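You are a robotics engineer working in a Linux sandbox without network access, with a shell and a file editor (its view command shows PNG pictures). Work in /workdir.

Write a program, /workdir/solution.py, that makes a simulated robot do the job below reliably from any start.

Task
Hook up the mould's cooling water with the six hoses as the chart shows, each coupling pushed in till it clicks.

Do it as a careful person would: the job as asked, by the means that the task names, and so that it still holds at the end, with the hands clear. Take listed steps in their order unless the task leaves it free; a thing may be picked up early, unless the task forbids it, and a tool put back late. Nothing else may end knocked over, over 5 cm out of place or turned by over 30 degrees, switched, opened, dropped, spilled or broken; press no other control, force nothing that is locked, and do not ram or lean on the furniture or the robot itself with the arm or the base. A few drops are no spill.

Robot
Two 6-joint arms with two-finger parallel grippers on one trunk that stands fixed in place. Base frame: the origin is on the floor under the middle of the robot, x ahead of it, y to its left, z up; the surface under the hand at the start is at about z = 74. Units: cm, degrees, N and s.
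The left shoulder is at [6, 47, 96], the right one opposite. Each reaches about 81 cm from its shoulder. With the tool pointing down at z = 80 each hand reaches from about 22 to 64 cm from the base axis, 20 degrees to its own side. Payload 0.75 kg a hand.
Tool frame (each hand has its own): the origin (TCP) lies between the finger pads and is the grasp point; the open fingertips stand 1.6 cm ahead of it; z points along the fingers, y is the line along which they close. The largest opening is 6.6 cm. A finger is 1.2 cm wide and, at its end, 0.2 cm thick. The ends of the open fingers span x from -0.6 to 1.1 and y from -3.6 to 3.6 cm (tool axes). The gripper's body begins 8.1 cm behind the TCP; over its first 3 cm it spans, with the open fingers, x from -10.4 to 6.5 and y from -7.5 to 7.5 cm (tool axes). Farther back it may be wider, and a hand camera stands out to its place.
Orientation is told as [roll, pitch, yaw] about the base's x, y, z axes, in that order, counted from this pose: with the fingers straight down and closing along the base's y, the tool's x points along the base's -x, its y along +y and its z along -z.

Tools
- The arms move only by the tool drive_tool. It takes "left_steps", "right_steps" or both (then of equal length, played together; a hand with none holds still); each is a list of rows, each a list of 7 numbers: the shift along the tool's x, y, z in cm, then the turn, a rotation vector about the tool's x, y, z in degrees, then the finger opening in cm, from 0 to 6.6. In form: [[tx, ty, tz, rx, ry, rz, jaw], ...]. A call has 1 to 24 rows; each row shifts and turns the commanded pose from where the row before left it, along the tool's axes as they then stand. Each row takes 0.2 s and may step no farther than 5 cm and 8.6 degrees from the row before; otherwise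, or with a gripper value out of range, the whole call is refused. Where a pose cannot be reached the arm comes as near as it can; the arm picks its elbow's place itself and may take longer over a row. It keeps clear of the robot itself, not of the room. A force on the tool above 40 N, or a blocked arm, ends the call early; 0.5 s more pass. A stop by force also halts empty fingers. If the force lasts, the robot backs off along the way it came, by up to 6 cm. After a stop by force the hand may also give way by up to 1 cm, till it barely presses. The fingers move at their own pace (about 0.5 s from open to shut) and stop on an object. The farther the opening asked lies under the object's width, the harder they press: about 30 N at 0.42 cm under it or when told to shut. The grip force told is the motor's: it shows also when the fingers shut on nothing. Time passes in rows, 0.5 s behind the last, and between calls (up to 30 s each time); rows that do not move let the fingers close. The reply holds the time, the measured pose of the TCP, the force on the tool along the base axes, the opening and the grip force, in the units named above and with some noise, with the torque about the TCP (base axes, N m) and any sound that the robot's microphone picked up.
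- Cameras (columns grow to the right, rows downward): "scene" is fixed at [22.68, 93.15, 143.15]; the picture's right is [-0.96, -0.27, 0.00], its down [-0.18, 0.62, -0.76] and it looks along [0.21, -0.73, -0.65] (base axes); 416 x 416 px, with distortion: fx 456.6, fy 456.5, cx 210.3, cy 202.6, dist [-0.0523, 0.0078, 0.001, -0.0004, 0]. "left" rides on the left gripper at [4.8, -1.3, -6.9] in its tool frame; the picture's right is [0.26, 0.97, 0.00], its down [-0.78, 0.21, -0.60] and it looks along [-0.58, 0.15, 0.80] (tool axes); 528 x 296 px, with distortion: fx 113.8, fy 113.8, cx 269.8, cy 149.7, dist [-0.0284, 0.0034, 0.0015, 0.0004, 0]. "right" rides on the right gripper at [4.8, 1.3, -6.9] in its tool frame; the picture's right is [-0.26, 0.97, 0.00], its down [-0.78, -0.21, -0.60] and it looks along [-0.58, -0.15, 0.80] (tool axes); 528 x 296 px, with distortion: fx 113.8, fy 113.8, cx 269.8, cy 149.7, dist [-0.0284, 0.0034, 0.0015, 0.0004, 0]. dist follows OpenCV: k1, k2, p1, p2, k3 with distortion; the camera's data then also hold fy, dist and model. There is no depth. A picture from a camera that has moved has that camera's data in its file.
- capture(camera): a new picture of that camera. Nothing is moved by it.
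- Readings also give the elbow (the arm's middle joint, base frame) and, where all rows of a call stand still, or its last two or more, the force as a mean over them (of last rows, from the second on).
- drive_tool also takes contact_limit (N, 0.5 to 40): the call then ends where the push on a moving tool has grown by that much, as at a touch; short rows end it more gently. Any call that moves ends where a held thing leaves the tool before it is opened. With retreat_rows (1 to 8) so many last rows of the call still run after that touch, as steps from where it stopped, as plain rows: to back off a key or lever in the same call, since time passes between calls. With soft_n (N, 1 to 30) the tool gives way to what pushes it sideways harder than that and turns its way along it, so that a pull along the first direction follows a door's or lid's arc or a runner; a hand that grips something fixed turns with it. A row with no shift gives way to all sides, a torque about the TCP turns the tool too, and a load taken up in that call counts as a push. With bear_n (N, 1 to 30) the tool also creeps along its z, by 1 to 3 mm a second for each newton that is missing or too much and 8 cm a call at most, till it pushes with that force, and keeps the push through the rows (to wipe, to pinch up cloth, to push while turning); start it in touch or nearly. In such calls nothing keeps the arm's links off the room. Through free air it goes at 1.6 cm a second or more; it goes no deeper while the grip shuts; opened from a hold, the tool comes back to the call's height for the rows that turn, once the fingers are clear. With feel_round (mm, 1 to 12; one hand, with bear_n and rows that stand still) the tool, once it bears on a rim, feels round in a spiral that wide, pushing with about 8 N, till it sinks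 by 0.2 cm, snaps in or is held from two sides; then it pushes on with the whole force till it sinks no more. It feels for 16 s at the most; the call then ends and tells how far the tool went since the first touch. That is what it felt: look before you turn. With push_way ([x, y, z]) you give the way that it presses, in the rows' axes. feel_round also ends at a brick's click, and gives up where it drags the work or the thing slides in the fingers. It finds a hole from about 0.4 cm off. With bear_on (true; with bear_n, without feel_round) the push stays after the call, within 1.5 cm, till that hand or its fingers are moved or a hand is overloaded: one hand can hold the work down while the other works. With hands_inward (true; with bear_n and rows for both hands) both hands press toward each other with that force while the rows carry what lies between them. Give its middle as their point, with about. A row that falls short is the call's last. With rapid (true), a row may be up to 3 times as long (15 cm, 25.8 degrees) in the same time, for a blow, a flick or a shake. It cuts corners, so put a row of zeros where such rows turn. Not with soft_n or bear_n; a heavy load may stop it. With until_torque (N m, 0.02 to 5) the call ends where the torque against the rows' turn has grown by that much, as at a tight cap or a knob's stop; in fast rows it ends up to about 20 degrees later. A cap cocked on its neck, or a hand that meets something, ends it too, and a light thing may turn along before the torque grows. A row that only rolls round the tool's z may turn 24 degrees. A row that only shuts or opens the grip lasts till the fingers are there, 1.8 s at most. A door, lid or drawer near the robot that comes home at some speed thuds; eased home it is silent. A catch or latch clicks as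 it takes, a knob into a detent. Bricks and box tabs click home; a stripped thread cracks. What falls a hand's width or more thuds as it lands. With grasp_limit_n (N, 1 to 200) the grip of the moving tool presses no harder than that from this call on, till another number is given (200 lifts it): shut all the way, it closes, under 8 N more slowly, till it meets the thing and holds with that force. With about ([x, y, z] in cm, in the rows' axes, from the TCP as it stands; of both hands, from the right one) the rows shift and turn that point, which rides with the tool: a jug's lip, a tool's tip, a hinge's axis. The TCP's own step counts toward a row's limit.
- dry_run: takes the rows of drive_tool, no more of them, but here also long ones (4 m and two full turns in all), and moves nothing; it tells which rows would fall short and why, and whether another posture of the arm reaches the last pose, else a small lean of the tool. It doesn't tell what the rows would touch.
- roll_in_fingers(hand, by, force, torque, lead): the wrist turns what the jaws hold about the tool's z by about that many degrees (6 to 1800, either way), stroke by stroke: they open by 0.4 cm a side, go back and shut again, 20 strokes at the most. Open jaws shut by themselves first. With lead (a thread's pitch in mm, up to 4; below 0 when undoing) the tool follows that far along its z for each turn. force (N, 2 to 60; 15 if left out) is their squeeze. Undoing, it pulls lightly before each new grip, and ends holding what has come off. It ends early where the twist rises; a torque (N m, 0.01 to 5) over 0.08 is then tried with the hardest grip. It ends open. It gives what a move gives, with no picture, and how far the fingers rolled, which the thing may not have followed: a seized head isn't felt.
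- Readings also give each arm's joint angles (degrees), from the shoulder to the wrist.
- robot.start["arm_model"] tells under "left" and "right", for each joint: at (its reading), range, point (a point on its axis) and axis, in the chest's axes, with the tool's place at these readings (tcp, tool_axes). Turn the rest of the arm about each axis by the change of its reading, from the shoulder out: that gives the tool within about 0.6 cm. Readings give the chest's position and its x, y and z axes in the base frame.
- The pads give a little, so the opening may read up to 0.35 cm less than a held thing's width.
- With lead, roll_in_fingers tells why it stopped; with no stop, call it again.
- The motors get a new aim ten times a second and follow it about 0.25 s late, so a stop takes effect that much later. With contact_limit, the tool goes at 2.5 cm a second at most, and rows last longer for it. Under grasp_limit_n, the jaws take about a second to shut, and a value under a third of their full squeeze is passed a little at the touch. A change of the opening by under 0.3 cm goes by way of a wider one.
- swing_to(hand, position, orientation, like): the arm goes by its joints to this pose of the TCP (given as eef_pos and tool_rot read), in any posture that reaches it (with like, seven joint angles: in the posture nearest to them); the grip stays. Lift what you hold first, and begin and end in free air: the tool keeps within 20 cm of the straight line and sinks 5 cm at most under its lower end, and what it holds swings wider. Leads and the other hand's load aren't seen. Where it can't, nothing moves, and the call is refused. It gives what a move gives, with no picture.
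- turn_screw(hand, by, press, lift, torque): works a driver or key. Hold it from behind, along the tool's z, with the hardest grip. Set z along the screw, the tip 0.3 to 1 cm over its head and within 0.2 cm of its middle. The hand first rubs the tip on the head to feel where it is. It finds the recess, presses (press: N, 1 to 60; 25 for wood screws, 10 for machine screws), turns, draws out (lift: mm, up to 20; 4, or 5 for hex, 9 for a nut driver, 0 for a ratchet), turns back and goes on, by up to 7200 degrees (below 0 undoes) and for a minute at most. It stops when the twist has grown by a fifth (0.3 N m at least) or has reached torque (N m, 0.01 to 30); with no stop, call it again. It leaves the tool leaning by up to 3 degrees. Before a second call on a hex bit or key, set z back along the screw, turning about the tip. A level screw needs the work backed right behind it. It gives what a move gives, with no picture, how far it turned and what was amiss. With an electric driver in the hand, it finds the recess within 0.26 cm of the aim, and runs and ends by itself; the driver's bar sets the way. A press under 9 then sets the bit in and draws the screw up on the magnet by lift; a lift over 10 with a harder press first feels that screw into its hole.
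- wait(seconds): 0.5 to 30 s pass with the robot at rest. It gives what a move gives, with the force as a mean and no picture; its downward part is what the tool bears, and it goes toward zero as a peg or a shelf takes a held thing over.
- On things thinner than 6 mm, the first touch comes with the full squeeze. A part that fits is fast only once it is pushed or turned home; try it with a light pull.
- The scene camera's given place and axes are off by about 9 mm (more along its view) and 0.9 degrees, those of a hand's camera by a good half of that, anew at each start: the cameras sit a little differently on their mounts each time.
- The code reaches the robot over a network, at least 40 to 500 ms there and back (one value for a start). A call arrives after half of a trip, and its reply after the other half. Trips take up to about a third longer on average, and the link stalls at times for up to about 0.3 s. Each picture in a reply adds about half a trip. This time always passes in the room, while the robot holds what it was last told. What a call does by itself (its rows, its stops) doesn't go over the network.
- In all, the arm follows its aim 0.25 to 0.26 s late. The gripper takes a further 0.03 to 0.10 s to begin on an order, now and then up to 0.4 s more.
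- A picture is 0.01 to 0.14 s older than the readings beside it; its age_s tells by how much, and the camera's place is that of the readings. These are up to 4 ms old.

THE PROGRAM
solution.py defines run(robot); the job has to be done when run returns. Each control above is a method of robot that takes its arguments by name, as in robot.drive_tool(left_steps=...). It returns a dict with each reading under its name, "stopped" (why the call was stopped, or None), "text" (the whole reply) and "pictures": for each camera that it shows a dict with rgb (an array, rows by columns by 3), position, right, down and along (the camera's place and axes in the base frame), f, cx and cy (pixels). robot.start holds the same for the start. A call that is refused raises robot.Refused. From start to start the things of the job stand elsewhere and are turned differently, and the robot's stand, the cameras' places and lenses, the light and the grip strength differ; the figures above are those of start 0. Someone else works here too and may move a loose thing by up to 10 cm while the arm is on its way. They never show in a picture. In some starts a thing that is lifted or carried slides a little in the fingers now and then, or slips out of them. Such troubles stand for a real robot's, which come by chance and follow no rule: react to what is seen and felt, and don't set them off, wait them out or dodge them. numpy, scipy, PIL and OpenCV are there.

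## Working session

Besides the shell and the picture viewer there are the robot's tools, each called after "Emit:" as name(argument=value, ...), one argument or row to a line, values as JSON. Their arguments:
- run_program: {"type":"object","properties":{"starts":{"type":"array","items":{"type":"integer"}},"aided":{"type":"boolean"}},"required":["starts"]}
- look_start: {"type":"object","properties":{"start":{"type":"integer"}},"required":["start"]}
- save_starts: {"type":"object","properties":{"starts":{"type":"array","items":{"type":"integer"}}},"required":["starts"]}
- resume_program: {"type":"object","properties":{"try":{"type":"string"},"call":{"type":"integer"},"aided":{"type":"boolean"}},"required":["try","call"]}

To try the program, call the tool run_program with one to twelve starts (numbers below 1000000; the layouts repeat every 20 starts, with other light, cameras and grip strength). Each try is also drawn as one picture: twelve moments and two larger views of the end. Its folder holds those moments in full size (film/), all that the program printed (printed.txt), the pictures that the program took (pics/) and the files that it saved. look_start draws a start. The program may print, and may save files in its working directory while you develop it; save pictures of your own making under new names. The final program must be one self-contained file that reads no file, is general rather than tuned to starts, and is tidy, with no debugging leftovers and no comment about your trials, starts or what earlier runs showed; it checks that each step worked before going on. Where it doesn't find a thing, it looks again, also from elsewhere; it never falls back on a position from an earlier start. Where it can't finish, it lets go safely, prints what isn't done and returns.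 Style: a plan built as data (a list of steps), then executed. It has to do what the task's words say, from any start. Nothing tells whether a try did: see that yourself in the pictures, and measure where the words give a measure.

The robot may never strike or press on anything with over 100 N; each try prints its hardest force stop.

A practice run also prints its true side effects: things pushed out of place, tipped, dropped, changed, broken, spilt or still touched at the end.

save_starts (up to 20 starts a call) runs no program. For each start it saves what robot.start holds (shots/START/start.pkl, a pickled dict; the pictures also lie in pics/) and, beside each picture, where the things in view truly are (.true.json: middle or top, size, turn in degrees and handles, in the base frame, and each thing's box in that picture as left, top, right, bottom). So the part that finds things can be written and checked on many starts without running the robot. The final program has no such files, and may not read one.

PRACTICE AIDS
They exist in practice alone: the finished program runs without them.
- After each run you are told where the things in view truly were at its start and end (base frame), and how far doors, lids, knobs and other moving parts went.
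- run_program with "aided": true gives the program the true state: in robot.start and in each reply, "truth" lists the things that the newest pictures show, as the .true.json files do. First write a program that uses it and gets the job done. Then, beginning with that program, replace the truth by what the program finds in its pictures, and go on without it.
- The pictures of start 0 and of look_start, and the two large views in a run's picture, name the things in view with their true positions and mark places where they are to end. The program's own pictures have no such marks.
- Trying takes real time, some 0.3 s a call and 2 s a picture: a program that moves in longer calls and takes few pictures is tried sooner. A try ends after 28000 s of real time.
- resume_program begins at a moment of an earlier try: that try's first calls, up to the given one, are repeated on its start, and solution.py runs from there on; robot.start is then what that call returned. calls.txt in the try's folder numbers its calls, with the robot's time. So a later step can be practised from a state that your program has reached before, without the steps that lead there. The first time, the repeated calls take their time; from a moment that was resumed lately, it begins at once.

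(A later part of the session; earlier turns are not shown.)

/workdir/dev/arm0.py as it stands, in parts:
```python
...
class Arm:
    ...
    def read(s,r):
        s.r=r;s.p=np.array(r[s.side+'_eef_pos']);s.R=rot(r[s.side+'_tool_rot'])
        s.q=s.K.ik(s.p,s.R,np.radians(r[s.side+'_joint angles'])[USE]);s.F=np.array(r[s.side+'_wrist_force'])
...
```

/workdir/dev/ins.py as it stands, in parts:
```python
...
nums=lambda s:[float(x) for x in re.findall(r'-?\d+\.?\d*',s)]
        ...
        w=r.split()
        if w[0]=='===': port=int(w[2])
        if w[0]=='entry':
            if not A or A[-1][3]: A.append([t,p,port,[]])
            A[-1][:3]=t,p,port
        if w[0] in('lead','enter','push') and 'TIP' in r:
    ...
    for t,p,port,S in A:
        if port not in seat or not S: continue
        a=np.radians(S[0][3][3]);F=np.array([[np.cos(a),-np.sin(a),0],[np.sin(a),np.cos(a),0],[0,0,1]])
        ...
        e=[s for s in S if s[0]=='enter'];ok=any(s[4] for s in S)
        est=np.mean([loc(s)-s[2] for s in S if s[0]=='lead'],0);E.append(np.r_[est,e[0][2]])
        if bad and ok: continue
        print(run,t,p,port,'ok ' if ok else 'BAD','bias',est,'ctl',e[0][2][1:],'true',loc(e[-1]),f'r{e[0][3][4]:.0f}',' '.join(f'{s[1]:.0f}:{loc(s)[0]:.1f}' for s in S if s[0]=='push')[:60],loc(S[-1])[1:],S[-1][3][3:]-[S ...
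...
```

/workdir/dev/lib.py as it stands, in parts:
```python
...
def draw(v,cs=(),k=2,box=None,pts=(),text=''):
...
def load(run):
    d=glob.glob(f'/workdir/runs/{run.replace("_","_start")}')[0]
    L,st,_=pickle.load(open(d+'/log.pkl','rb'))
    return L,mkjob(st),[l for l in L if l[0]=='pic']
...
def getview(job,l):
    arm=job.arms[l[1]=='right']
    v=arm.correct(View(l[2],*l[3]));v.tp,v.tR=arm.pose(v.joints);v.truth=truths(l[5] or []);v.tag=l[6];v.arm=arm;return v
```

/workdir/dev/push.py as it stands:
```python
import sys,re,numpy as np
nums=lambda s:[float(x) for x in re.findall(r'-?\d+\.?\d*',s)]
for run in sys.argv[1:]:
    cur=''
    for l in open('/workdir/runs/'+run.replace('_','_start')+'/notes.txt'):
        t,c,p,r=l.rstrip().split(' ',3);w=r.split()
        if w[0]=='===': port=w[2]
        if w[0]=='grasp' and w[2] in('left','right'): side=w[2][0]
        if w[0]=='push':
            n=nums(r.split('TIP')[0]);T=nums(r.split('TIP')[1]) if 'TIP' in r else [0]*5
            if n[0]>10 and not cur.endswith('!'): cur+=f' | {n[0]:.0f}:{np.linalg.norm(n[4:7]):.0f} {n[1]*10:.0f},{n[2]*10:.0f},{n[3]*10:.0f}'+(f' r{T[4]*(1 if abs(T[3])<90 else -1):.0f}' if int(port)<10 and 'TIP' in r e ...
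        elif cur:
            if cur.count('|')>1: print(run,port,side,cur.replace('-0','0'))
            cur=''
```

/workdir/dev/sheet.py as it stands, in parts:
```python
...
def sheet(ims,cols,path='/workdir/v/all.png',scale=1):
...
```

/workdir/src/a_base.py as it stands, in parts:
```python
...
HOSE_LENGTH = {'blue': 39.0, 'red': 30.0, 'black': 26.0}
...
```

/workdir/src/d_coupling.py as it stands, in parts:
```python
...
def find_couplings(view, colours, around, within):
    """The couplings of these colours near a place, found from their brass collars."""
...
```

Emit:
run_program(
  starts=[1,2,5,7,11,12,14,16],
  aided=true,
)

```text
start 1: the program ran to its end; ended at 600 s after 377 calls; force stops 0; side effects: none; picture: runs/018_start1/film.png
truly, at the start (base frame, cm): black hose middle [44.6, 43.2, 74.6]; hose coupling middle [50.5, 50.7, 74.9], turned -60.0 degrees; hose coupling middle [54.1, 44.5, 74.9], turned -60.0 degrees; red hose middle [31.5, 18.7, 74.6]; hose coupling middle [40.1, 24.4, 74.9], turned -77.0 degrees; hose coupling middle [41.7, 17.3, 74.9], turned -77.0 degrees; blue hose middle [33.2, 2.7, 74.6]; hose coupling middle [42.6, 11.0, 74.9], turned -65.0 degrees; hose coupling middle [45.6, 4.5, 74.9], turned -65.0 degrees; blue hose middle [31.6, -2.0, 75.3]; hose coupling middle [42.8, -0.1, 75.0], turned 112.0 degrees; hose coupling middle [43.2, -3.0, 75.1], turned 72.0 degrees; red hose middle [38.7, -18.3, 74.6]; hose coupling middle [49.1, -18.7, 74.9], turned -114.0 degrees; hose coupling middle [46.0, -25.7, 74.9], turned -115.0 degrees; black hose middle [35.8, -37.7, 74.6]
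truly, at the end (base frame, cm): black hose middle [40.5, 28.4, 77.7]; hose coupling middle [49.5, 32.3, 78.2], turned -92.0 degrees; hose coupling middle [49.3, 24.1, 78.2], turned -92.0 degrees; red hose middle [40.7, 11.1, 77.2]; hose coupling middle [49.1, 15.3, 78.2], turned -91.0 degrees; hose coupling middle [51.4, 6.4, 78.1], turned -91.0 degrees; blue hose middle [39.1, 9.1, 77.5]; hose coupling middle [49.1, 19.4, 78.1], turned -87.0 degrees; hose coupling middle [51.4, 2.2, 78.2], turned -91.0 degrees; blue hose middle [41.3, -11.2, 78.2]; hose coupling middle [53.7, -19.2, 78.1], turned 102.0 degrees; hose coupling middle [51.3, -2.2, 78.2], turned 93.0 degrees; red hose middle [42.7, -12.8, 77.4]; hose coupling middle [51.4, -6.4, 78.2], turned -87.0 degrees; hose coupling middle [52.6, -15.3, 78.3], turned -76.0 degrees; black hose middle [47.6, -30.1, 77.6]
All six hoses are connected.

start 2: the program ran to its end; ended at 585 s after 387 calls; force stops 2, the hardest at 42 N; side effects: none; picture: runs/018_start2/film.png
truly, at the start (base frame, cm): black hose middle [35.3, 23.3, 74.6]; hose coupling middle [44.8, 24.1, 74.9], turned -108.0 degrees; hose coupling middle [42.6, 17.2, 74.9], turned -108.0 degrees; red hose middle [34.9, 3.0, 74.6]; hose coupling middle [41.7, 10.6, 74.9], turned -62.0 degrees; hose coupling middle [45.1, 4.3, 74.9], turned -62.0 degrees; blue hose middle [31.9, -10.8, 74.6]; hose coupling middle [43.3, -5.7, 74.9], turned -83.0 degrees; hose coupling middle [44.2, -12.9, 74.9], turned -83.0 degrees; blue hose middle [42.2, -16.1, 76.4]; hose coupling middle [53.7, -19.9, 74.9], turned -125.0 degrees; hose coupling middle [49.6, -25.7, 74.9], turned -125.0 degrees; red hose middle [30.3, -27.7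, 74.6]; hose coupling middle [38.6, -21.7, 74.9], turned -75.0 degrees; hose coupling middle [40.5, -28.7, 74.9], turned -75.0 degrees; black hose middle [41.4, -39.0, 74.6]
truly, at the end (base frame, cm): black hose middle [48.0, 8.3, 77.7]; hose coupling middle [55.0, 15.1, 78.2], turned -72.0 degrees; hose coupling middle [57.6, 7.3, 78.2], turned -71.0 degrees; red hose middle [46.6, -5.0, 76.0]; hose coupling middle [55.9, 0.5, 74.9], turned -79.0 degrees; blue hose middle [46.3, -5.1, 76.7]; hose coupling middle [59.0, 2.9, 78.1], turned -72.0 degrees; hose coupling middle [56.4, -12.8, 78.2], turned -92.0 degrees; blue hose middle [45.2, -27.1, 76.9]; hose coupling middle [55.1, -18.0, 74.9], turned -66.0 degrees; hose coupling middle [58.0, -33.4, 78.1], turned -102.0 degrees; red hose middle [48.4, -23.6, 75.8]; hose coupling middle [55.3, -14.0, 74.9], turned -56.0 degrees; hose coupling middle [59.0, -29.3, 78.1], turned -102.0 degrees; black hose middle [47.5, -39.8, 77.6]; hose coupling middle [57.0, -37.9, 78.2], turned -103.0 degrees
Not connected: OUT 1, RETURN 2

start 5: the program ran to its end; ended at 710 s after 440 calls; force stops 2, the hardest at 54 N; side effects: none; picture: runs/018_start5/film.png
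truly, at the start (base frame, cm): black hose middle [29.3, 29.6, 74.6]; hose coupling middle [37.4, 34.6, 74.9], turned -81.0 degrees; hose coupling middle [38.6, 27.5, 74.9], turned -81.0 degrees; red hose middle [28.3, 17.1, 74.6]; hose coupling middle [38.2, 20.2, 74.9], turned -93.0 degrees; hose coupling middle [37.8, 13.0, 74.9], turned -93.0 degrees; blue hose middle [27.0, -3.8, 74.9]; hose coupling middle [33.3, 6.7, 74.9], turned -47.0 degrees; hose coupling middle [36.8, 3.3, 74.9], turned -38.0 degrees; blue hose middle [31.1, -5.4, 75.3]; hose coupling middle [38.1, -15.1, 75.0], turned -160.0 degrees; hose coupling middle [35.6, -16.3, 74.9], turned -141.0 degrees; red hose middle [23.9, -32.5, 74.6]; hose coupling middle [30.7, -24.7, 74.9], turned -61.0 degrees; hose coupling middle [34.1, -31.0, 74.9], turned -61.0 degrees; black hose middle [35.0, -38.7, 74.6]
truly, at the end (base frame, cm): black hose middle [39.7, 24.6, 77.7]; hose coupling middle [49.0, 27.6, 78.2], turned -97.0 degrees; hose coupling middle [48.0, 19.5, 78.2], turned -97.0 degrees; red hose middle [36.3, 7.7, 77.6]; hose coupling middle [46.8, 10.7, 78.3], turned -96.0 degrees; hose coupling middle [36.0, -1.5, 76.3], turned -101.0 degrees; blue hose middle [35.4, 6.1, 77.4]; hose coupling middle [47.3, 14.7, 78.2], turned -93.0 degrees; hose coupling middle [46.3, -2.7, 78.2], turned -93.0 degrees; blue hose middle [35.3, -2.6, 78.7]; hose coupling middle [45.2, -6.2, 75.5], turned 95.0 degrees; hose coupling middle [46.4, -7.0, 78.1], turned 86.0 degrees; red hose middle [38.0, -15.8, 77.5]; hose coupling middle [46.4, -11.3, 78.2], turned -90.0 degrees; hose coupling middle [48.6, -18.3, 78.2], turned -84.0 degrees; black hose middle [41.2, -32.0, 77.7]
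Not connected: RETURN 1, IN 2

start 7: the program ran to its end; ended at 671 s after 509 calls; force stops 2, the hardest at 40 N; side effects: none; picture: runs/018_start7/film.png
truly, at the start (base frame, cm): black hose middle [52.2, 34.9, 74.6]; hose coupling middle [59.6, 41.0, 74.9], turned -73.0 degrees; hose coupling middle [61.7, 34.2, 74.9], turned -72.0 degrees; red hose middle [37.1, 14.5, 74.6]; hose coupling middle [47.3, 16.0, 74.9], turned -102.0 degrees; hose coupling middle [45.8, 9.0, 74.9], turned -102.0 degrees; blue hose middle [32.1, -0.5, 74.6]; hose coupling middle [44.6, -0.2, 74.9], turned -106.0 degrees; hose coupling middle [42.6, -7.2, 74.9], turned -106.0 degrees; blue hose middle [34.4, -18.7, 74.6]; hose coupling middle [46.4, -15.3, 74.9], turned -91.0 degrees; hose coupling middle [46.3, -22.5, 74.9], turned -91.0 degrees; red hose middle [27.8, -30.1, 74.6]; hose coupling middle [36.2, -24.2, 74.9], turned -76.0 degrees; hose coupling middle [38.0, -31.2, 74.9], turned -76.0 degrees; black hose middle [34.7, -44.1, 74.6]
truly, at the end (base frame, cm): black hose middle [44.4, 17.0, 77.4]; hose coupling middle [53.5, 20.3, 78.1], turned -95.0 degrees; hose coupling middle [52.8, 12.2, 78.2], turned -96.0 degrees; red hose middle [44.8, -1.1, 77.2]; hose coupling middle [52.0, 3.3, 78.2], turned -94.0 degrees; hose coupling middle [56.3, -3.7, 78.1], turned -89.0 degrees; blue hose middle [43.0, -1.1, 76.8]; hose coupling middle [52.3, 7.4, 78.2], turned -92.0 degrees; hose coupling middle [56.3, -7.8, 78.1], turned -92.0 degrees; blue hose middle [42.9, -18.0, 76.9]; hose coupling middle [56.4, -12.1, 78.1], turned -90.0 degrees; hose coupling middle [52.2, -26.7, 78.2], turned -95.0 degrees; red hose middle [45.0,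 -18.0, 77.3]; hose coupling middle [56.4, -16.2, 78.1], turned -92.0 degrees; hose coupling middle [52.4, -22.6, 78.2], turned -92.0 degrees; black hose middle [43.0, -35.2, 77.7]
All six hoses are connected.

start 11: the program ran to its end; ended at 681 s after 491 calls; force stops 0; side effects: none; picture: runs/018_start11/film.png
truly, at the start (base frame, cm): black hose middle [50.8, 39.5, 74.6]; hose coupling middle [60.3, 39.8, 74.9], turned -110.0 degrees; hose coupling middle [57.8, 33.0, 74.9], turned -110.0 degrees; red hose middle [34.3, 26.6, 74.6]; hose coupling middle [44.1, 29.6, 74.9], turned -94.0 degrees; hose coupling middle [43.7, 22.4, 74.9], turned -94.0 degrees; blue hose middle [32.6, 5.5, 74.6]; hose coupling middle [44.9, 3.0, 74.9], turned -118.0 degrees; hose coupling middle [41.5, -3.3, 74.9], turned -118.0 degrees; blue hose middle [39.8, -6.9, 75.6]; hose coupling middle [51.1, -2.6, 74.9], turned -86.0 degrees; hose coupling middle [51.9, -9.9, 75.0], turned -84.0 degrees; red hose middle [38.5, -22.4, 74.6]; hose coupling middle [48.8, -23.0, 74.9], turned -113.0 degrees; hose coupling middle [45.9, -29.6, 74.9], turned -113.0 degrees; black hose middle [29.0, -44.8, 74.6]
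truly, at the end (base frame, cm): black hose middle [45.3, 24.3, 77.6]; hose coupling middle [54.7, 26.5, 78.2], turned -102.0 degrees; hose coupling middle [53.1, 18.5, 78.2], turned -102.0 degrees; red hose middle [44.6, 4.7, 77.6]; hose coupling middle [51.3, 9.8, 78.2], turned -99.0 degrees; hose coupling middle [56.4, 1.3, 78.2], turned -90.0 degrees; blue hose middle [45.6, -15.9, 77.6]; hose coupling middle [56.3, -7.2, 78.2], turned -87.0 degrees; hose coupling middle [57.3, -24.7, 78.1], turned -82.0 degrees; blue hose middle [35.2, 13.1, 74.9]; hose coupling middle [45.7, 7.9, 75.1], turned -131.0 degrees; hose coupling middle [42.3, 3.0, 75.0], turned -126.0 degrees; red hose middle [47.0, -17.6, 77.4]; hose coupling middle [56.4, -11.4, 78.2], turned -87.0 degrees; hose coupling middle [56.4, -20.8, 78.3], turned -78.0 degrees; black hose middle [50.7, -35.3, 77.6]
Not connected: IN 1, SUPPLY 1

start 12: the program ran to its end; ended at 667 s after 445 calls; force stops 1, the hardest at 40 N; side effects: none; picture: runs/018_start12/film.png
truly, at the start (base frame, cm): black hose middle [46.3, 37.6, 74.6]; hose coupling middle [55.9, 37.4, 74.9], turned -113.0 degrees; hose coupling middle [53.1, 30.8, 74.9], turned -113.0 degrees; red hose middle [37.2, 8.8, 74.6]; hose coupling middle [45.2, 15.3, 74.9], turned -71.0 degrees; hose coupling middle [47.3, 8.9, 74.9], turned -69.0 degrees; blue hose middle [31.8, -0.2, 74.6]; hose coupling middle [43.7, -1.6, 74.9], turned -112.0 degrees; hose coupling middle [42.9, -4.7, 74.9], turned -96.0 degrees; blue hose middle [39.7, -19.8, 74.6]; hose coupling middle [51.4, -15.6, 74.9], turned -87.0 degrees; hose coupling middle [51.8, -22.8, 74.9], turned -87.0 degrees; red hose middle [38.0,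 -29.4, 74.6]; hose coupling middle [48.3, -29.0, 74.9], turned -108.0 degrees; hose coupling middle [46.0, -35.8, 74.9], turned -108.0 degrees; black hose middle [40.7, -47.6, 74.6]
truly, at the end (base frame, cm): black hose middle [44.5, 16.8, 77.7]; hose coupling middle [53.3, 21.1, 78.2], turned -89.0 degrees; hose coupling middle [53.5, 12.9, 78.2], turned -89.0 degrees; red hose middle [45.5, -0.3, 77.3]; hose coupling middle [53.7, 4.1, 78.3], turned -89.0 degrees; hose coupling middle [56.4, -3.7, 78.1], turned -90.0 degrees; blue hose middle [45.7, -18.1, 76.7]; hose coupling middle [56.4, -12.0, 78.2], turned -92.0 degrees; hose coupling middle [56.1, -29.8, 78.2], turned -96.0 degrees; blue hose middle [44.3, -3.9, 77.4]; hose coupling middle [53.4, 8.0, 78.1], turned -83.0 degrees; hose coupling middle [56.2, -8.1, 78.1], turned -86.0 degrees; red hose middle [46.7, -20.9, 77.6]; hose coupling middle [56.4, -16.3, 78.2], turned -90.0 degrees; hose coupling middle [56.3, -25.8, 78.2], turned -93.0 degrees; black hose middle [47.1, -38.4, 77.7]
All six hoses are connected.

start 14: the program ran to its end; ended at 548 s after 335 calls; force stops 0; side effects: none; picture: runs/018_start14/film.png
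truly, at the start (base frame, cm): black hose middle [47.7, 36.3, 74.6]; hose coupling middle [55.8, 41.4, 74.9], turned -80.0 degrees; hose coupling middle [57.1, 34.3, 74.9], turned -80.0 degrees; red hose middle [36.1, 15.9, 74.6]; hose coupling middle [45.1, 20.8, 74.9], turned -82.0 degrees; hose coupling middle [46.1, 13.7, 74.9], turned -82.0 degrees; blue hose middle [52.0, -2.1, 79.3]; hose coupling middle [52.7, 10.6, 75.2], turned -12.0 degrees; hose coupling middle [61.2, 6.5, 82.6], turned -32.0 degrees; blue hose middle [38.1, 4.8, 74.6]; hose coupling middle [50.5, 4.5, 74.9], turned -109.0 degrees; hose coupling middle [48.3, -2.7, 74.9], turned -110.0 degrees; red hose middle [33.0, -23.6, 74.6]; hose coupling middle [43.2, -25.1, 74.9], turned -119.0 degrees; hose coupling middle [39.7, -31.4, 74.9], turned -119.0 degrees; black hose middle [38.1, -42.0, 74.6]
truly, at the end (base frame, cm): black hose middle [43.8, 22.3, 77.6]; hose coupling middle [52.3, 27.1, 78.2], turned -85.0 degrees; hose coupling middle [52.9, 18.9, 78.2], turned -85.0 degrees; red hose middle [45.6, 4.6, 77.4]; hose coupling middle [53.7, 10.1, 78.2], turned -84.0 degrees; hose coupling middle [56.4, 1.3, 78.2], turned -89.0 degrees; blue hose middle [43.5, 4.6, 77.1]; hose coupling middle [53.3, 14.2, 78.2], turned -83.0 degrees; hose coupling middle [56.4, -2.8, 78.2], turned -93.0 degrees; blue hose middle [38.2, 4.8, 74.6]; hose coupling middle [50.8, 5.1, 74.9], turned -106.0 degrees; hose coupling middle [48.3, -2.7, 74.9], turned -110.0 degrees; red hose middle [45.5, -13.9, 77.4]; hose coupling middle [56.4, -11.3, 78.2], turned -90.0 degrees; hose coupling middle [53.6, -19.1, 78.2], turned -98.0 degrees; black hose middle [43.1, -30.6, 77.7]
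Not connected: SUPPLY 2, IN 2

start 16: the program ran to its end; ended at 597 s after 374 calls; force stops 0; side effects: none; picture: runs/018_start16/film.png
truly, at the start (base frame, cm): black hose middle [52.6, 35.6, 74.6]; hose coupling middle [62.1, 34.2, 74.9], turned -120.0 degrees; hose coupling middle [58.4, 28.0, 74.9], turned -120.0 degrees; red hose middle [33.1, 4.8, 74.6]; hose coupling middle [42.2, 9.0, 74.9], turned -85.0 degrees; hose coupling middle [42.9, 3.8, 74.9], turned -75.0 degrees; blue hose middle [32.3, -15.1, 75.2]; hose coupling middle [43.5, -12.3, 75.2], turned 117.0 degrees; hose coupling middle [43.7, -15.2, 75.0], turned 77.0 degrees; blue hose middle [41.6, -20.8, 74.6]; hose coupling middle [53.7, -17.6, 74.9], turned -92.0 degrees; hose coupling middle [53.4, -24.8, 74.9], turned -92.0 degrees; red hose middle [31.7, -30.5, 74.6]; hose coupling middle [41.8, -28.6, 74.9], turned -100.0 degrees; hose coupling middle [40.6, -35.7, 74.9], turned -100.0 degrees; black hose middle [35.7, -51.5, 74.6]
truly, at the end (base frame, cm): black hose middle [44.7, 11.8, 77.6]; hose coupling middle [52.8, 17.2, 78.2], turned -81.0 degrees; hose coupling middle [54.1, 9.2, 78.2], turned -81.0 degrees; red hose middle [48.9, -8.0, 78.2]; hose coupling middle [55.4, 0.1, 78.2], turned -73.0 degrees; hose coupling middle [56.2, -8.5, 78.3], turned 88.0 degrees; blue hose middle [44.3, -5.0, 76.6]; hose coupling middle [56.4, -12.8, 78.1], turned 88.0 degrees; hose coupling middle [54.8, 4.5, 78.1], turned 101.0 degrees; blue hose middle [45.8, -24.4, 76.7]; hose coupling middle [57.9, -33.3, 78.1], turned -115.0 degrees; red hose middle [48.8, -25.0, 77.1]; hose coupling middle [59.8, -29.7, 78.1], turned -113.0 degrees; black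 hose middle [46.2, -37.2, 77.6]; hose coupling middle [55.9, -37.5, 78.2], turned -116.0 degrees; hose coupling middle [52.3, -44.8, 78.1], turned -116.0 degrees
All six hoses are connected.
```

```bash
cd /workdir/dev; python3 sum.py $(ls ../runs | grep ^018 | sed s/start//) | cut -c1-200
```

```text
## 018_1
51 c24 p10 L1 >6 r k2.9 p20 r6 h18 h18 P26@1.4!
95 c52 p15 L1 >9 r k0.0 p15 down[0.01, 0.37, 0.24] h15 h14 P23@1.3!
142 c81 p20 L1 >2 l k0.0 p15 down[0.03, -0.4, 0.26] h17 h17 P23@1.4!
182 c107 p25 L1 >5 l k0.3 p20 h23 h23 P23@1.4!
231 c138 p32 L3 >3 l k0.0 p15 h16 h17 P23@1.1!
272 c164 p37 L1 >4 l k0.1 p20 h22 h22 P23@1.2!
312 c191 p42 L1 >1 l k0.0 p15 h15 h15 P23@1.4!
356 c219 p47 L1 >0 l k0.3 p15 h15 h15 P19@1.3!
399 c246 p52 L1 >8 r k0.0 p15 h16 h16 P26@1.3!
441 c273 p57 L1 >7 r k0.1 p15 h17 h17 P14@-0.1 h16 h16 P14@-0.1 h16 h16 P26@1.6!
517 c324 p66 L1 >10 r k0.0 p15 h15 h14 P19@1.3!
557 c350 p71 L1 >11 r k1.4 p20 h25 h25 P23@1.3! L 0
## 018_11
47 c24 p10 L1 >9 r k0.0 p15 h13 h12 P28@0.9 RG1.09 P28@1.1 RG1.1 P28@1.1 PULL -1.67 [10.2  5.1 -5.2] w1.1 TIP [ 58.2  -24.48  77.31]  FAIL
120 c86 p18 L2 >9 r k0.0 p15 h18 h16 P23@1.3!
160 c115 p23 L1 >6 r k0.3 p20 h19 h19 P23@1.3!
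202 c146 p30 L3 >2 r k4.5 p15 s-2.65 w1.08 FAIL
246 c170 p38 L6 >5 l k2.2 p25 h19 E9.26 FAIL
269 c184 p42 L1 >2 l k1.4 p20 r-20 w1.58 Xc192<stopped in row 12 (left hand): hel> FAIL
297 c198 p45 L1 >2 l k3.6 p30 r-12 w1.55 h11 h11 P19@2.0 Xc219<stopped in row 1 (left hand): held> RG1.06 P28@1.1 RG1.1 P28@1.0 PULL -1.53 [ 7.6 -7.  -3.6] w1.09 TIP [53.33 13.68 77.75] y- FAIL
370 c254 p52 L1 >3 l k0.0 p15 h17 h17 P26@1.2!
405 c281 p57 L1 >4 l k1.6 p30 h28 E2.79 h28 E2.55 P14@-0.2 h28 E2.30 h28 E3.16 P14@-0.1 h28 h28 E3.21 P26@1.4!
470 c333 p66 L1 >1 l k0.1 p20 h20 h21 P23@1.3!
505 c360 p71 L1 >0 l k0.3 p15 h20 h19 P23@1.4!
542 c387 p76 L1 >8 r k0.0 p15 h18 h18 P19@1.1!
577 c413 p81 L1 >7 r k0.1 p15 h17 h18 P23@1.1!
613 c440 p86 L1 >10 r k0.0 p15 h16 h16 P19@1.4!
646 c465 p91 L1 >11 r k1.9 p20 h20 h21 P23@1.3! L 0
## 018_12
47 c24 p10 L1 >5 r k0.2 p20 h21 h21 P19@1.3!
84 c50 p15 L1 >2 l k6.5 p30 s0.10 down[0.08, -0.46, 0.28] h32 h32,?0.54 FAIL
114 c68 p20 L1 >2 l k0.5 p15 r-6 h15 h16 P23@1.5!
176 c108 p30 L6 >6 r k0.8 p20 down[0.07, 0.13, 0.67] Xc116<stopped in row 7 (right hand): arm> Xc117<stopped in row 7 (right hand): for> h9?0.29,?0.15 FAIL
208 c126 p35 L2 >6 r k0.5 p20 r6 h-17,?0.28 E37.12 FAIL
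256 c148 p41 L3 >6 r k3.1 p15 h10 h10 P26@1.9!
297 c177 p46 L1 >9 r k0.0 p15 h17 h17 P26@2.2!
343 c208 p51 L1 >3 l k0.4 p20 h22 h22 P26@1.4!
388 c240 p58 L3 >4 r k3.2 p30 r20 s-1.20 w0.00 FAIL
404 c251 p61 L1 >4 r k2.0 p30 r6 h34 h34 P23@1.2!
446 c281 p66 L1 >1 l k0.0 p15 h16 h16 P23@1.5!
480 c307 p71 L1 >0 l k0.0 p15 h15 h16 P26@1.5!
522 c338 p76 L1 >8 r k0.0 p15 h17 h17 P19@1.4!
561 c366 p81 L1 >7 r k0.0 p15 h15 h15 P23@1.4!
597 c393 p86 L1 >10 r k0.0 p15 h14 h14 P23@1.6!
632 c420 p91 L1 >11 r k2.4 p20 h19 h18 P19@1.2! L 0
## 018_14
51 c24 p10 L1 >9 r k0.8 p10 r12 NO-near(p12) FAIL
64 c31 p13 L1 >9 r k0.8 p15 r12 NO-near(p15) FAIL
75 c38 p16 L1 >6 r k7.9 p15 r30 NO-near(p18) FAIL
89 c45 p19 L1 >6 r k8.4 p10 r30 s-2.65 NO-near(p21) FAIL
108 c53 p22 L1 >2 l k4.4 p20 r-20 h19 h19 P14@-0.1 h14 h14 P26@1.8!
174 c94 p29 L1 >5 l k3.9 p30 h30 h30 P23@1.3!
215 c120 p34 L1 >3 l k0.1 p15 h16 h17 P23@1.3!
256 c146 p39 L1 >4 l k2.5 p30 r-20 h31 h31 P23@1.3!
298 c173 p44 L1 >1 l k1.8 p10 r-12 h10 h10 P23@1.4!
338 c199 p49 L1 >0 l k0.0 p15 h15 h15 P19@1.3!
379 c225 p54 L1 >8 r k0.0 p15 h17 h17 P23@1.2!
421 c252 p59 L1 >7 r k0.3 p25 h27 h26 P23@1.1!
462 c279 p64 L1 >10 r k0.0 p15 h14 h14?0.63 P23@1.4!
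504 c307 p69 L1 >11 r k1.5 p15 h16?0.58 h17?0.62 P23@1.2! L 0
## 018_16
50 c24 p10 L1 >5 r k0.8 p15 h14 h14 P26@1.3!
91 c51 p15 L1 >2 r k2.3 p30 r6 h28 h29 P23@1.4!
130 c77 p20 L1 >6 r k0.0 p15 h16 h16 P23@1.2!
173 c105 p25 L1 >9 r k0.0 p15 h17 h17 P26@1.2!
218 c134 p30 L1 >3 l k1.3 p20 h21 h21 P19@1.2!
260 c161 p36 L2 >4 r k1.2 p15 r-6 h8 h8 P23@1.4!
319 c193 p41 L1 >1 l k0.7 p15 h16 h16 P23@1.2!
360 c220 p46 L1 >0 l k0.0 p15 h17 h17 P23@1.4!
406 c250 p51 L1 >7 r k1.8 p15 down[0.11, 0.17, 0.31] w1.33 FAIL
434 c265 p54 L1 >7 r k2.8 p15 h14 h15 P26@1.3!
476 c293 p59 L1 >8 r k2.5 p30 r-12 h30 h30 P26@1.2!
518 c321 p64 L1 >10 r k0.0 p15 h16 h16 P19@1.3!
558 c348 p69 L1 >11 r k2.6 p20 h18 h17?0.64 P23@1.3! L 0
## 018_2
48 c24 p10 L1 >6 r k0.0 p15 h15 h15 P23@1.2!
87 c52 p15 L1 >9 r k0.0 p15 h17 h17 P28@1.4!
123 c80 p20 L1 >5 r k0.1 p15 h12 h13 P23@1.4!
161 c106 p25 L1 >2 l k3.6 p20 r-30 h20 h19 P23@1.5!
206 c135 p30 L1 >4 r k1.0 p30 r6 h27 h28 P19@1.2!
250 c163 p35 L1 >3 r k6.4 p30 r20 s-2.65 w0.00 FAIL
267 c174 p38 L1 >3 r k8.6 p25 r20 s-4.00 down[0.11, 0.02, 0.37] w0.00 FAIL
285 c186 p41 L1 >3 r k6.4 p30 r20 s-2.65 w0.00 FAIL
302 c197 p44 L1 >3 l k9.1 p20 r-30 s-2.65 NO-near(p46) FAIL
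320 c205 p47 L1 >1 l k0.7 p20 h20 h20 P23@1.4!
356 c232 p52 L1 >0 l k0.3 p20 h20 h20 P23@1.3!
404 c265 p59 L3 >8 r k0.0 p15 h17 h18 P23@1.3!
445 c294 p64 L1 >7 r k5.5 p30 r6 s-1.20 NO-near(p66) FAIL
456 c301 p67 L1 >7 r NO-hover(p68) FAIL
467 c308 p70 L2 >7 r k4.9 p15 r6 s-2.65 w1.13 Xc316<stopped in row 8 (right hand): for> Xc317<stopped in row 4 (right hand): for> FAIL
490 c322 p73 L1 >7 r k7.1 p20 r20 s-4.00 w0.61 Xc330<['heard: pop']> FAIL
514 c335 p76 L1 >10 r k0.0 p15 down[0.29, 0.12, 0.32] h17 h18 P23@1.3!
549 c361 p81 L1 >11 r k2.6 p20 h18 h18 P23@1.4! L 0
## 018_5
53 c25 p10 L1 >5 r k0.1 p15 down[-0.29, 0.16, 0.55] h19 h19 P26@1.6!
105 c56 p15 L1 >2 l k2.2 p15 h16 h16 P23@1.2!
153 c88 p22 L3 >6 r k1.9 p15 down[-0.21, 0.13, 0.31] h3 h4 P26@1.6!
215 c128 p32 L6 >9 r NO-hover(p33) FAIL
243 c142 p39 L6 >9 r k23.0 p-20 r30 Xc145<stopped in row 6 (right hand): for> NO-near(p41) FAIL
276 c159 p47 L6 >9 r NO-hover(p48) FAIL
314 c178 p56 L8 >9 r NO-hover(p57) FAIL
333 c185 p58 L1 >3 l k0.0 p15 h16 h17 P19@1.3!
370 c212 p64 L2 >4 l k3.5 p30 down[-0.82, -0.4, 1.05] w0.82 FAIL
410 c233 p70 L4 >4 l NO-hover(p71) FAIL
468 c262 p82 L11 >1 l k0.0 p15 h15 h15 P23@1.4!
507 c291 p87 L1 >0 l k0.3 p15 h15 h14 P19@1.2!
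549 c320 p92 L1 >7 r k0.0 p15 Xc326<stopped in row 4 (right hand): for> down[-0.12, 0.16, 0.59] h17 h18 P23@1.6!
584 c346 p97 L1 >8 r k0.1 p20 down[-0.07, 0.0, 0.43] h24 h24 P23@1.6!
621 c374 p102 L1 >10 r k0.0 p15 down[-0.01, 0.05, 0.6] h17 h17 P14@0.2 h16 h16 P23@1.8!
673 c414 p109 L1 >11 r k1.8 p25 h24?0.60 h24?0.64 P23@1.6! L 0
## 018_7
46 c24 p10 L1 >2 l k0.1 p20 h20 h20 P26@2.0!
91 c54 p15 L1 >5 r k0.6 p20 r6 h19 h19 P26@2.8 RG1.12 P26@1.5!
145 c96 p21 L1 >9 r k0.0 p15 h17 h16 P26@2.5!
183 c125 p26 L1 >6 r k0.1 p15 h17 h17 P23@1.5!
222 c152 p31 L1 >3 l k0.2 p20 h20 h20 P23@1.5!
265 c183 p38 L3 >4 r k1.1 p25 r6 h19 h18 P14@1.0 Xc204<stopped in row 1 (right hand): hel> P19@2.7 RG1.1 P28@1.0 RG1.09 P19@1.1 PULL -2.19 [11.5 12.4 -3.9] w1.09 TIP [56.7  -3.05 77.36] y1 FAIL
329 c237 p45 L1 >4 r k1.2 p25 r6 h29 h30 P14@-0.2 h29 h29 P14@-0.2 h29 h28 P23@1.9 RG1.12 P23@1.4 Xc294<stopped in row 1 (right hand): for> P26@1.6! Xc295<stopped in row 1 (right hand): for> P18@1.6!
410 c302 p55 L1 >1 l k0.0 p15 h15 h15 P23@1.7!
448 c331 p60 L1 >0 l k0.0 p15 h8 h7 P26@2.2 RG1.12 P7@1.2!
496 c368 p66 L1 >8 r k0.0 p15 h17 h17 P26@2.0!
534 c397 p71 L1 >7 r k2.0 p30 r20 h24 h23 P23@2.9 Xc418<stopped in row 1 (right hand): hel> RG1.11 P28@1.2 RG1.12 P23@1.5!
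595 c449 p78 L1 >10 r k0.0 p15 h16 h15 P23@2.3 RG1.13 P7@1.3!
638 c484 p84 L1 >11 r k2.8 p25 h24 h24 P23@1.4! L 0
```

```bash
cd /workdir/dev && python3 ins.py $(ls ../runs | grep ^018 | sed s/start//) | cut -c1-220; cat > bias.py <<'E'
import sys,re,numpy as np
exec(open('ins.py').read().replace("if w[0]=='===':","if w[0]=='held': hp=nums(r)[4]\n        if w[0]=='port': pz=nums(r)[:3]\n        if w[0]=='===':").replace("A[-1][:3]=t,p,port","A[-1][:3]=(t,hp,pz),p,port").replace("E.append(np.r_[est,e[0][2]])","E.append(np.r_[est,e[0][2],t[1],t[2],e[0][3][4],port,ok])").replace("if bad and ok: continue","continue"))
E=np.array(E)
for lo,hi in((-9,12),(12,17),(17,22),(22,27),(27,40)):
    m=(E[:,6]>=lo)&(E[:,6]<hi);print(lo,hi,m.sum(),E[m,:6].mean(0),E[m,:6].std(0),E[m,7:11].mean(0))
print(np.corrcoef(E.T)[[0,2]])
E
python3 bias.py $(ls ../runs | grep ^018 | sed s/start//)
```

```text
018_1 459 p61 7 BAD bias [ 0.08 -0.11  0.07] ctl [ 0.08 -0.00] true [ 0.00  0.45 -0.15] r1 7:0.0 14:0.0 [-0.05 -0.34] [ 0.00  3.00]
018_1 477 p63 7 BAD bias [ 0.02 -0.14 -0.07] ctl [-0.11 -0.06] true [ 0.00 -0.05 -0.35] r2 7:0.0 14:0.0 [-0.05 -0.44] [ 0.00  3.00]
018_11 64 p14 9 BAD bias [ 0.08 -0.09  0.01] ctl [ 0.21  0.07] true [ 0.37 -0.03  0.01] r3 7:0.5 14:0.7 19:0.7 23:0.8 26:0.8 28:0.9 7:0.9 14:0.9 19:0.9 [ 0.01  0.02] [ 1.00  8.00]
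018_11 419 p61 4 BAD bias [ 0.26  0.01 -0.16] ctl [-0.13 -0.01] true [ 0.00 -0.50 -0.45] r0 7:0.0 14:0.0 [-0.20 -0.65] [ 0.00  1.00]
018_11 432 p63 4 BAD bias [ 0.14 -0.05 -0.25] ctl [-0.02 -0.11] true [ 0.00 -0.40 -0.65] r0 7:0.0 14:0.0 [-0.10 -1.10] [ 0.00  0.00]
018_14 133 p26 2 BAD bias [ 0.14 -0.10 -0.05] ctl [ 0.10 -0.16] true [-0.01 -0.15 -0.34] r2 7:-0.0 14:0.1 [-0.31 -0.38] [-1.00  8.00]
018_5 639 p106 10 BAD bias [ 2.59  0.02  0.06] ctl [ 0.06  0.00] true [ 1.40  0.00  0.05] r1 7:1.4 14:1.4 [ 0.00  0.05] [ 0.00  1.00]
018_7 280 p42 4 BAD bias [ 0.14 -0.06  0.06] ctl [ 0.06 -0.04] true [ 0.40 -0.03  0.01] r2 7:0.5 14:0.8 19:1.3 7:0.8 14:0.8 19:0.9 23:0.9 26:1.0 28:1.0 [-0.09  0.01] [-1.00  6.00]
018_7 343 p49 4 BAD bias [ 0.39 -0.19 -0.09] ctl [ 0.11 -0.19] true [ 0.11  0.20 -0.50] r0 7:0.1 14:0.1 [-0.05 -0.44] [ 1.00  3.00]
018_7 356 p51 4 BAD bias [ 0.37 -0.07 -0.22] ctl [ 0.03 -0.07] true [ 0.11  0.30 -0.65] r1 7:0.1 14:0.1 [ 0.40 -0.64] [ 2.00  3.00]
mean [ 0.48 -0.01 -0.01 -0.23  0.00 -0.02] sd [ 0.88  0.09  0.09  0.07  0.07  0.06] 98
mean [ 0.48 -0.01 -0.01 -0.23  0.00 -0.02 18.51 -0.01  0.00  0.09  1.14  5.49
  0.90] sd [ 0.88  0.09  0.09  0.07  0.07  0.06  5.34  0.19  0.00  0.21  1.32  3.44
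  0.30] 98
-9 12 5 [ 0.07  0.11  0.00 -0.25  0.02 -0.01] [ 0.06  0.26  0.13  0.09  0.07  0.04] [-0.13  0.00 -0.03  0.20]
12 17 41 [ 0.47 -0.01 -0.01 -0.22  0.01 -0.01] [ 0.88  0.06  0.08  0.08  0.07  0.05] [ 0.03  0.00  0.14  1.32]
17 22 31 [ 0.55 -0.02  0.02 -0.24 -0.00 -0.02] [ 0.96  0.06  0.06  0.07  0.07  0.07] [-0.03  0.00  0.05  1.42]
22 27 9 [ 0.89  0.01  0.01 -0.25 -0.02 -0.02] [ 1.13  0.07  0.09  0.02  0.04  0.04] [-0.09  0.00  0.01  0.78]
27 40 12 [ 0.18 -0.04 -0.07 -0.25  0.00 -0.06] [ 0.12  0.06  0.10  0.04  0.08  0.05] [ 0.04  0.00  0.11  0.50]
[[ 1.00  0.06  0.15 -0.14  0.03 -0.08 -0.00 -0.33   nan -0.13 -0.07  0.65
   0.02]
 [ 0.15  0.04  1.00 -0.02 -0.09  0.07 -0.17 -0.37   nan -0.19  0.48  0.03
   0.21]]
numpy/lib/_function_base_impl.py:3065: RuntimeWarning: invalid value encountered in divide
  c /= stddev[:, None]
numpy/lib/_function_base_impl.py:3066: RuntimeWarning: invalid value encountered in divide
  c /= stddev[None, :]
```

```bash
cd /workdir/dev && python3 push.py $(ls ../runs | grep ^018 | sed s/start//) > /tmp/p.txt; grep -E "28:" /tmp/p.txt | cut -c1-170; python3 - <<'E'
import re,numpy as np,collections
D=collections.defaultdict(list)
for l in open('/tmp/p.txt'):
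    for m in re.finditer(r'(\d+):(\d+) (-?\d+),(-?\d+),(-?\d+) r(-?\d+)',l): D[int(m[1])].append(list(map(int,m.groups()[1:])))
for k,v in D.items(): print(k,len(v),np.mean(v,0).round(1),np.std(v,0).round(1))
E
grep -A32 "=== plug 9" ../runs/018_start11/notes.txt | sed -n '8,33p' | cut -c1-150
```

```text
018_11 9 r  | 14:4 7,0,-2 r8 | 19:24 7,0,-2 r8 | 23:15 8,0,-2 r7 | 26:15 8,0,-1 r7 | 28:16 10,0,-1 r7
018_11 9 r  | 14:10 8,1,0 r9 | 19:10 9,1,-1 r9 | 23:13 10,1,0 r9 | 26:34 10,1,0 r9 | 28:30 11,1,0 r9
018_11 9 r  | 14:12 8,0,0 r8 | 19:14 9,0,0 r9 | 23:26 9,0,0 r9 | 26:28 10,0,0 r8 | 28:26 11,0,0 r8
018_11 2 l  | 14:9 8,-2,0 r5 | 19:10 9,-2,0 r6 | 23:13 10,-3,1 r6 | 26:27 11,-3,1 r6 | 28:23 11,-3,2 r6
018_11 2 l  | 14:11 8,-2,0 r5 | 19:10 9,-2,-1 r7 | 23:15 9,-3,0 r7 | 26:16 10,-2,0 r7 | 28:30 10,-3,0 r7
018_2 9 r  | 14:9 5,0,-1 r7 | 19:15 7,0,0 r6 | 23:21 8,1,0 r5 | 26:30 9,0,1 r5 | 28:34 14,0,3 r2!
018_7 4 r  | 14:9 8,0,2 r5 | 19:28 9,0,2 r6 | 23:29 9,0,1 r7 | 26:33 10,0,1 r7 | 28:38 10,0,1 r7
018_7 7 r  | 14:15 9,1,2 r5 | 19:23 10,1,1 r6 | 23:26 11,0,1 r7 | 26:35 12,0,1 r7 | 28:37 12,0,1 r7
14 84 [14.9  8.  -0.1  0.4  1.8] [5.8 1.3 0.6 1.1 2.8]
19 84 [22.  10.4 -0.1  0.8  1.9] [5.6 2.1 0.8 1.3 2.7]
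23 73 [25.8 13.  -0.2  1.5  1.7] [5.7 3.1 1.  1.7 2.7]
26 30 [26.8 15.  -0.3  2.1  2. ] [5.1 4.8 1.1 1.9 3.4]
28 8 [29.2 11.1 -0.6  0.8  6.6] [6.9 1.3 1.4 1.2 1.9]
62 c33 p13 held [-0.04  0.03  0.95] [-0.02 12.88] 0.84 u(50.64 -25.77 78.08 y12 r2 f1.00) TRUE u(51.00 -25.50 77.80 y14 r4 f1.00)
62 c33 p13 port [0.21 0.   0.22] 1.00 [ 58.75 -24.91  78.34]
62 c33 p13 entry 0.00
64 c35 p14 held [-0.05  0.03  0.97] [-0.   12.27] 0.87 u(53.03 -25.38 78.37 y12 r1 f1.00) TRUE u(53.30 -25.10 78.10 y13 r3 f1.00)
64 c35 p14 port [0.21 0.   0.26] 1.00 [ 58.75 -24.91  78.36]
64 c35 p14 entry 0.00
66 c36 p14 lead [-1.57 -0.01 -0.07] [-9.2 -4.   0.4] w1.66 TIP [ 57.52 -24.93  78.16] y13 r3
67 c37 p14 lead [-1.15  0.   -0.1 ] [-10.2  -3.8   0.3] w1.66 TIP [ 57.92 -24.83  78.16] y13 r3
68 c38 p14 lead [-0.8  -0.08  0.05] [-10.7  -4.5   0.8] w1.66 TIP [ 58.32 -24.83  78.26] y13 r3
70 c39 p14 lead [-0.55 -0.1   0.02] [-10.1  -5.    0.9] w1.66 TIP [ 58.52 -24.73  78.2 ] y13 r2
71 c40 p14 lead [-0.27  0.2  -0.03] [-9.1 -5.1  1.1] w1.66 TIP [ 58.72 -24.43  78.16] y13 r3
72 c41 p14 enter [-0.12  0.21  0.07] [-7.7 -4.   1.2] w1.66 TIP [ 58.92 -24.33  78.26] y13 r3
74 c42 p14 enter [ 0.29  0.02 -0.21] [-14.2  -6.2   2. ] w1.65 TIP [ 59.31 -24.43  78.21] y13 r6
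75 c43 p14 push 7 [ 0.43  0.03 -0.26] [ 3.9  3.  -1.2] False w1.65 TIP [ 59.39 -24.38  78.17] y14 r7
76 c44 p14 push 14 [ 0.68  0.02 -0.21] [ 0.9  3.2 -2.8] False w1.65 TIP [ 59.68 -24.38  78.22] y14 r8
76 c45 p14 push 19 [ 0.69  0.01 -0.2 ] [-22.5  -7.6  -3.7] False w1.65 TIP [ 59.68 -24.38  78.22] y14 r8
77 c46 p14 push 23 [ 0.77 -0.01 -0.16] [-14.1  -1.9  -2.9] False w1.65 TIP [ 59.69 -24.28  78.27] y14 r7
78 c47 p14 push 26 [ 0.83 -0.   -0.14] [-14.5  -1.3  -2.5] False w1.65 TIP [ 59.69 -24.28  78.27] y14 r7
79 c48 p14 push 28 [ 0.95  0.01 -0.07] [-15.3  -0.3  -3. ] False w1.65 TIP [ 59.79 -24.28  78.27] y14 r7
82 c52 p15 hanging u(56.80 -25.33 78.32 y12 r2 f1.00) u(56.54 -25.35 78.27 y13 r5 f0.71) TRUE u(56.90 -25.00 78.00 y14 r5 f1.00)
87 c55 p15 regrip [-0.7 -0.6 -0.5] [-0.1  -0.07 -0.01] w1.09 TIP [ 59.8  -24.28  78.26] y14 r5
87 c56 p15 push 7 [0.78 0.08 0.07] [-7.  -1.1  6.8] False w1.09 TIP [ 59.79 -24.28  78.27] y14 r7
88 c57 p15 push 14 [ 0.82  0.08 -0.05] [-9.3  0.2  3.1] False w1.09 TIP [ 59.78 -24.28  78.27] y14 r9
89 c58 p15 push 19 [ 0.87  0.1  -0.07] [-9.7  0.7  1.5] False w1.1 TIP [ 59.78 -24.28  78.27] y14 r9
90 c59 p15 push 23 [1.02 0.08 0.  ] [-12.8   0.2   1.5] False w1.09 TIP [ 59.76 -24.23  78.27] y15 r9
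90 c60 p15 push 26 [1.03 0.07 0.  ] [-32.7  -8.2   2.3] False w1.09 TIP [ 59.76 -24.23  78.27] y15 r9
```

```bash
cd /workdir/dev && cat sheet.py; cat > show.py <<'E'
from lib import *
# show.py run:pic[:k] ... draws found couplings
ims=[];cache={}
for a in sys.argv[1:]:
    w=a.split(':');run=w[0]
    if run not in cache: cache[run]=load(run)
    L,job,P=cache[run]
    for n in w[1].split(','):
        v=getview(job,P[int(n)])
        cs=find_couplings(v,w[2].split(',') if len(w)>2 else HOSE_LENGTH,v.tp+[6,0,0],24) if len(w)<3 or w[2] else []
        ims.append(draw(v,cs,k=2,box=(20,270,110,420),text=f'{run} p{n} {v.tag}'))
sheet(ims,2 if len(ims)<5 else 3)
E
python3 show.py 018_2:35,37,64,72:red
```

```text
import cv2,numpy as np
def sheet(ims,cols,path='/workdir/v/all.png',scale=1):
    ims=[cv2.resize(np.ascontiguousarray(i),None,fx=scale,fy=scale,interpolation=cv2.INTER_CUBIC) for i in ims]
    h=max(i.shape[0] for i in ims);w=max(i.shape[1] for i in ims)
    rows=-(-len(ims)//cols);g=np.zeros((rows*h,cols*w,3),np.uint8)
    for k,i in enumerate(ims):
        if i.ndim==2:i=i[...,None]
        g[k//cols*h:k//cols*h+i.shape[0],k%cols*w:k%cols*w+i.shape[1]]=np.clip(i,0,255)
    cv2.imwrite(path,g[...,::-1])
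```

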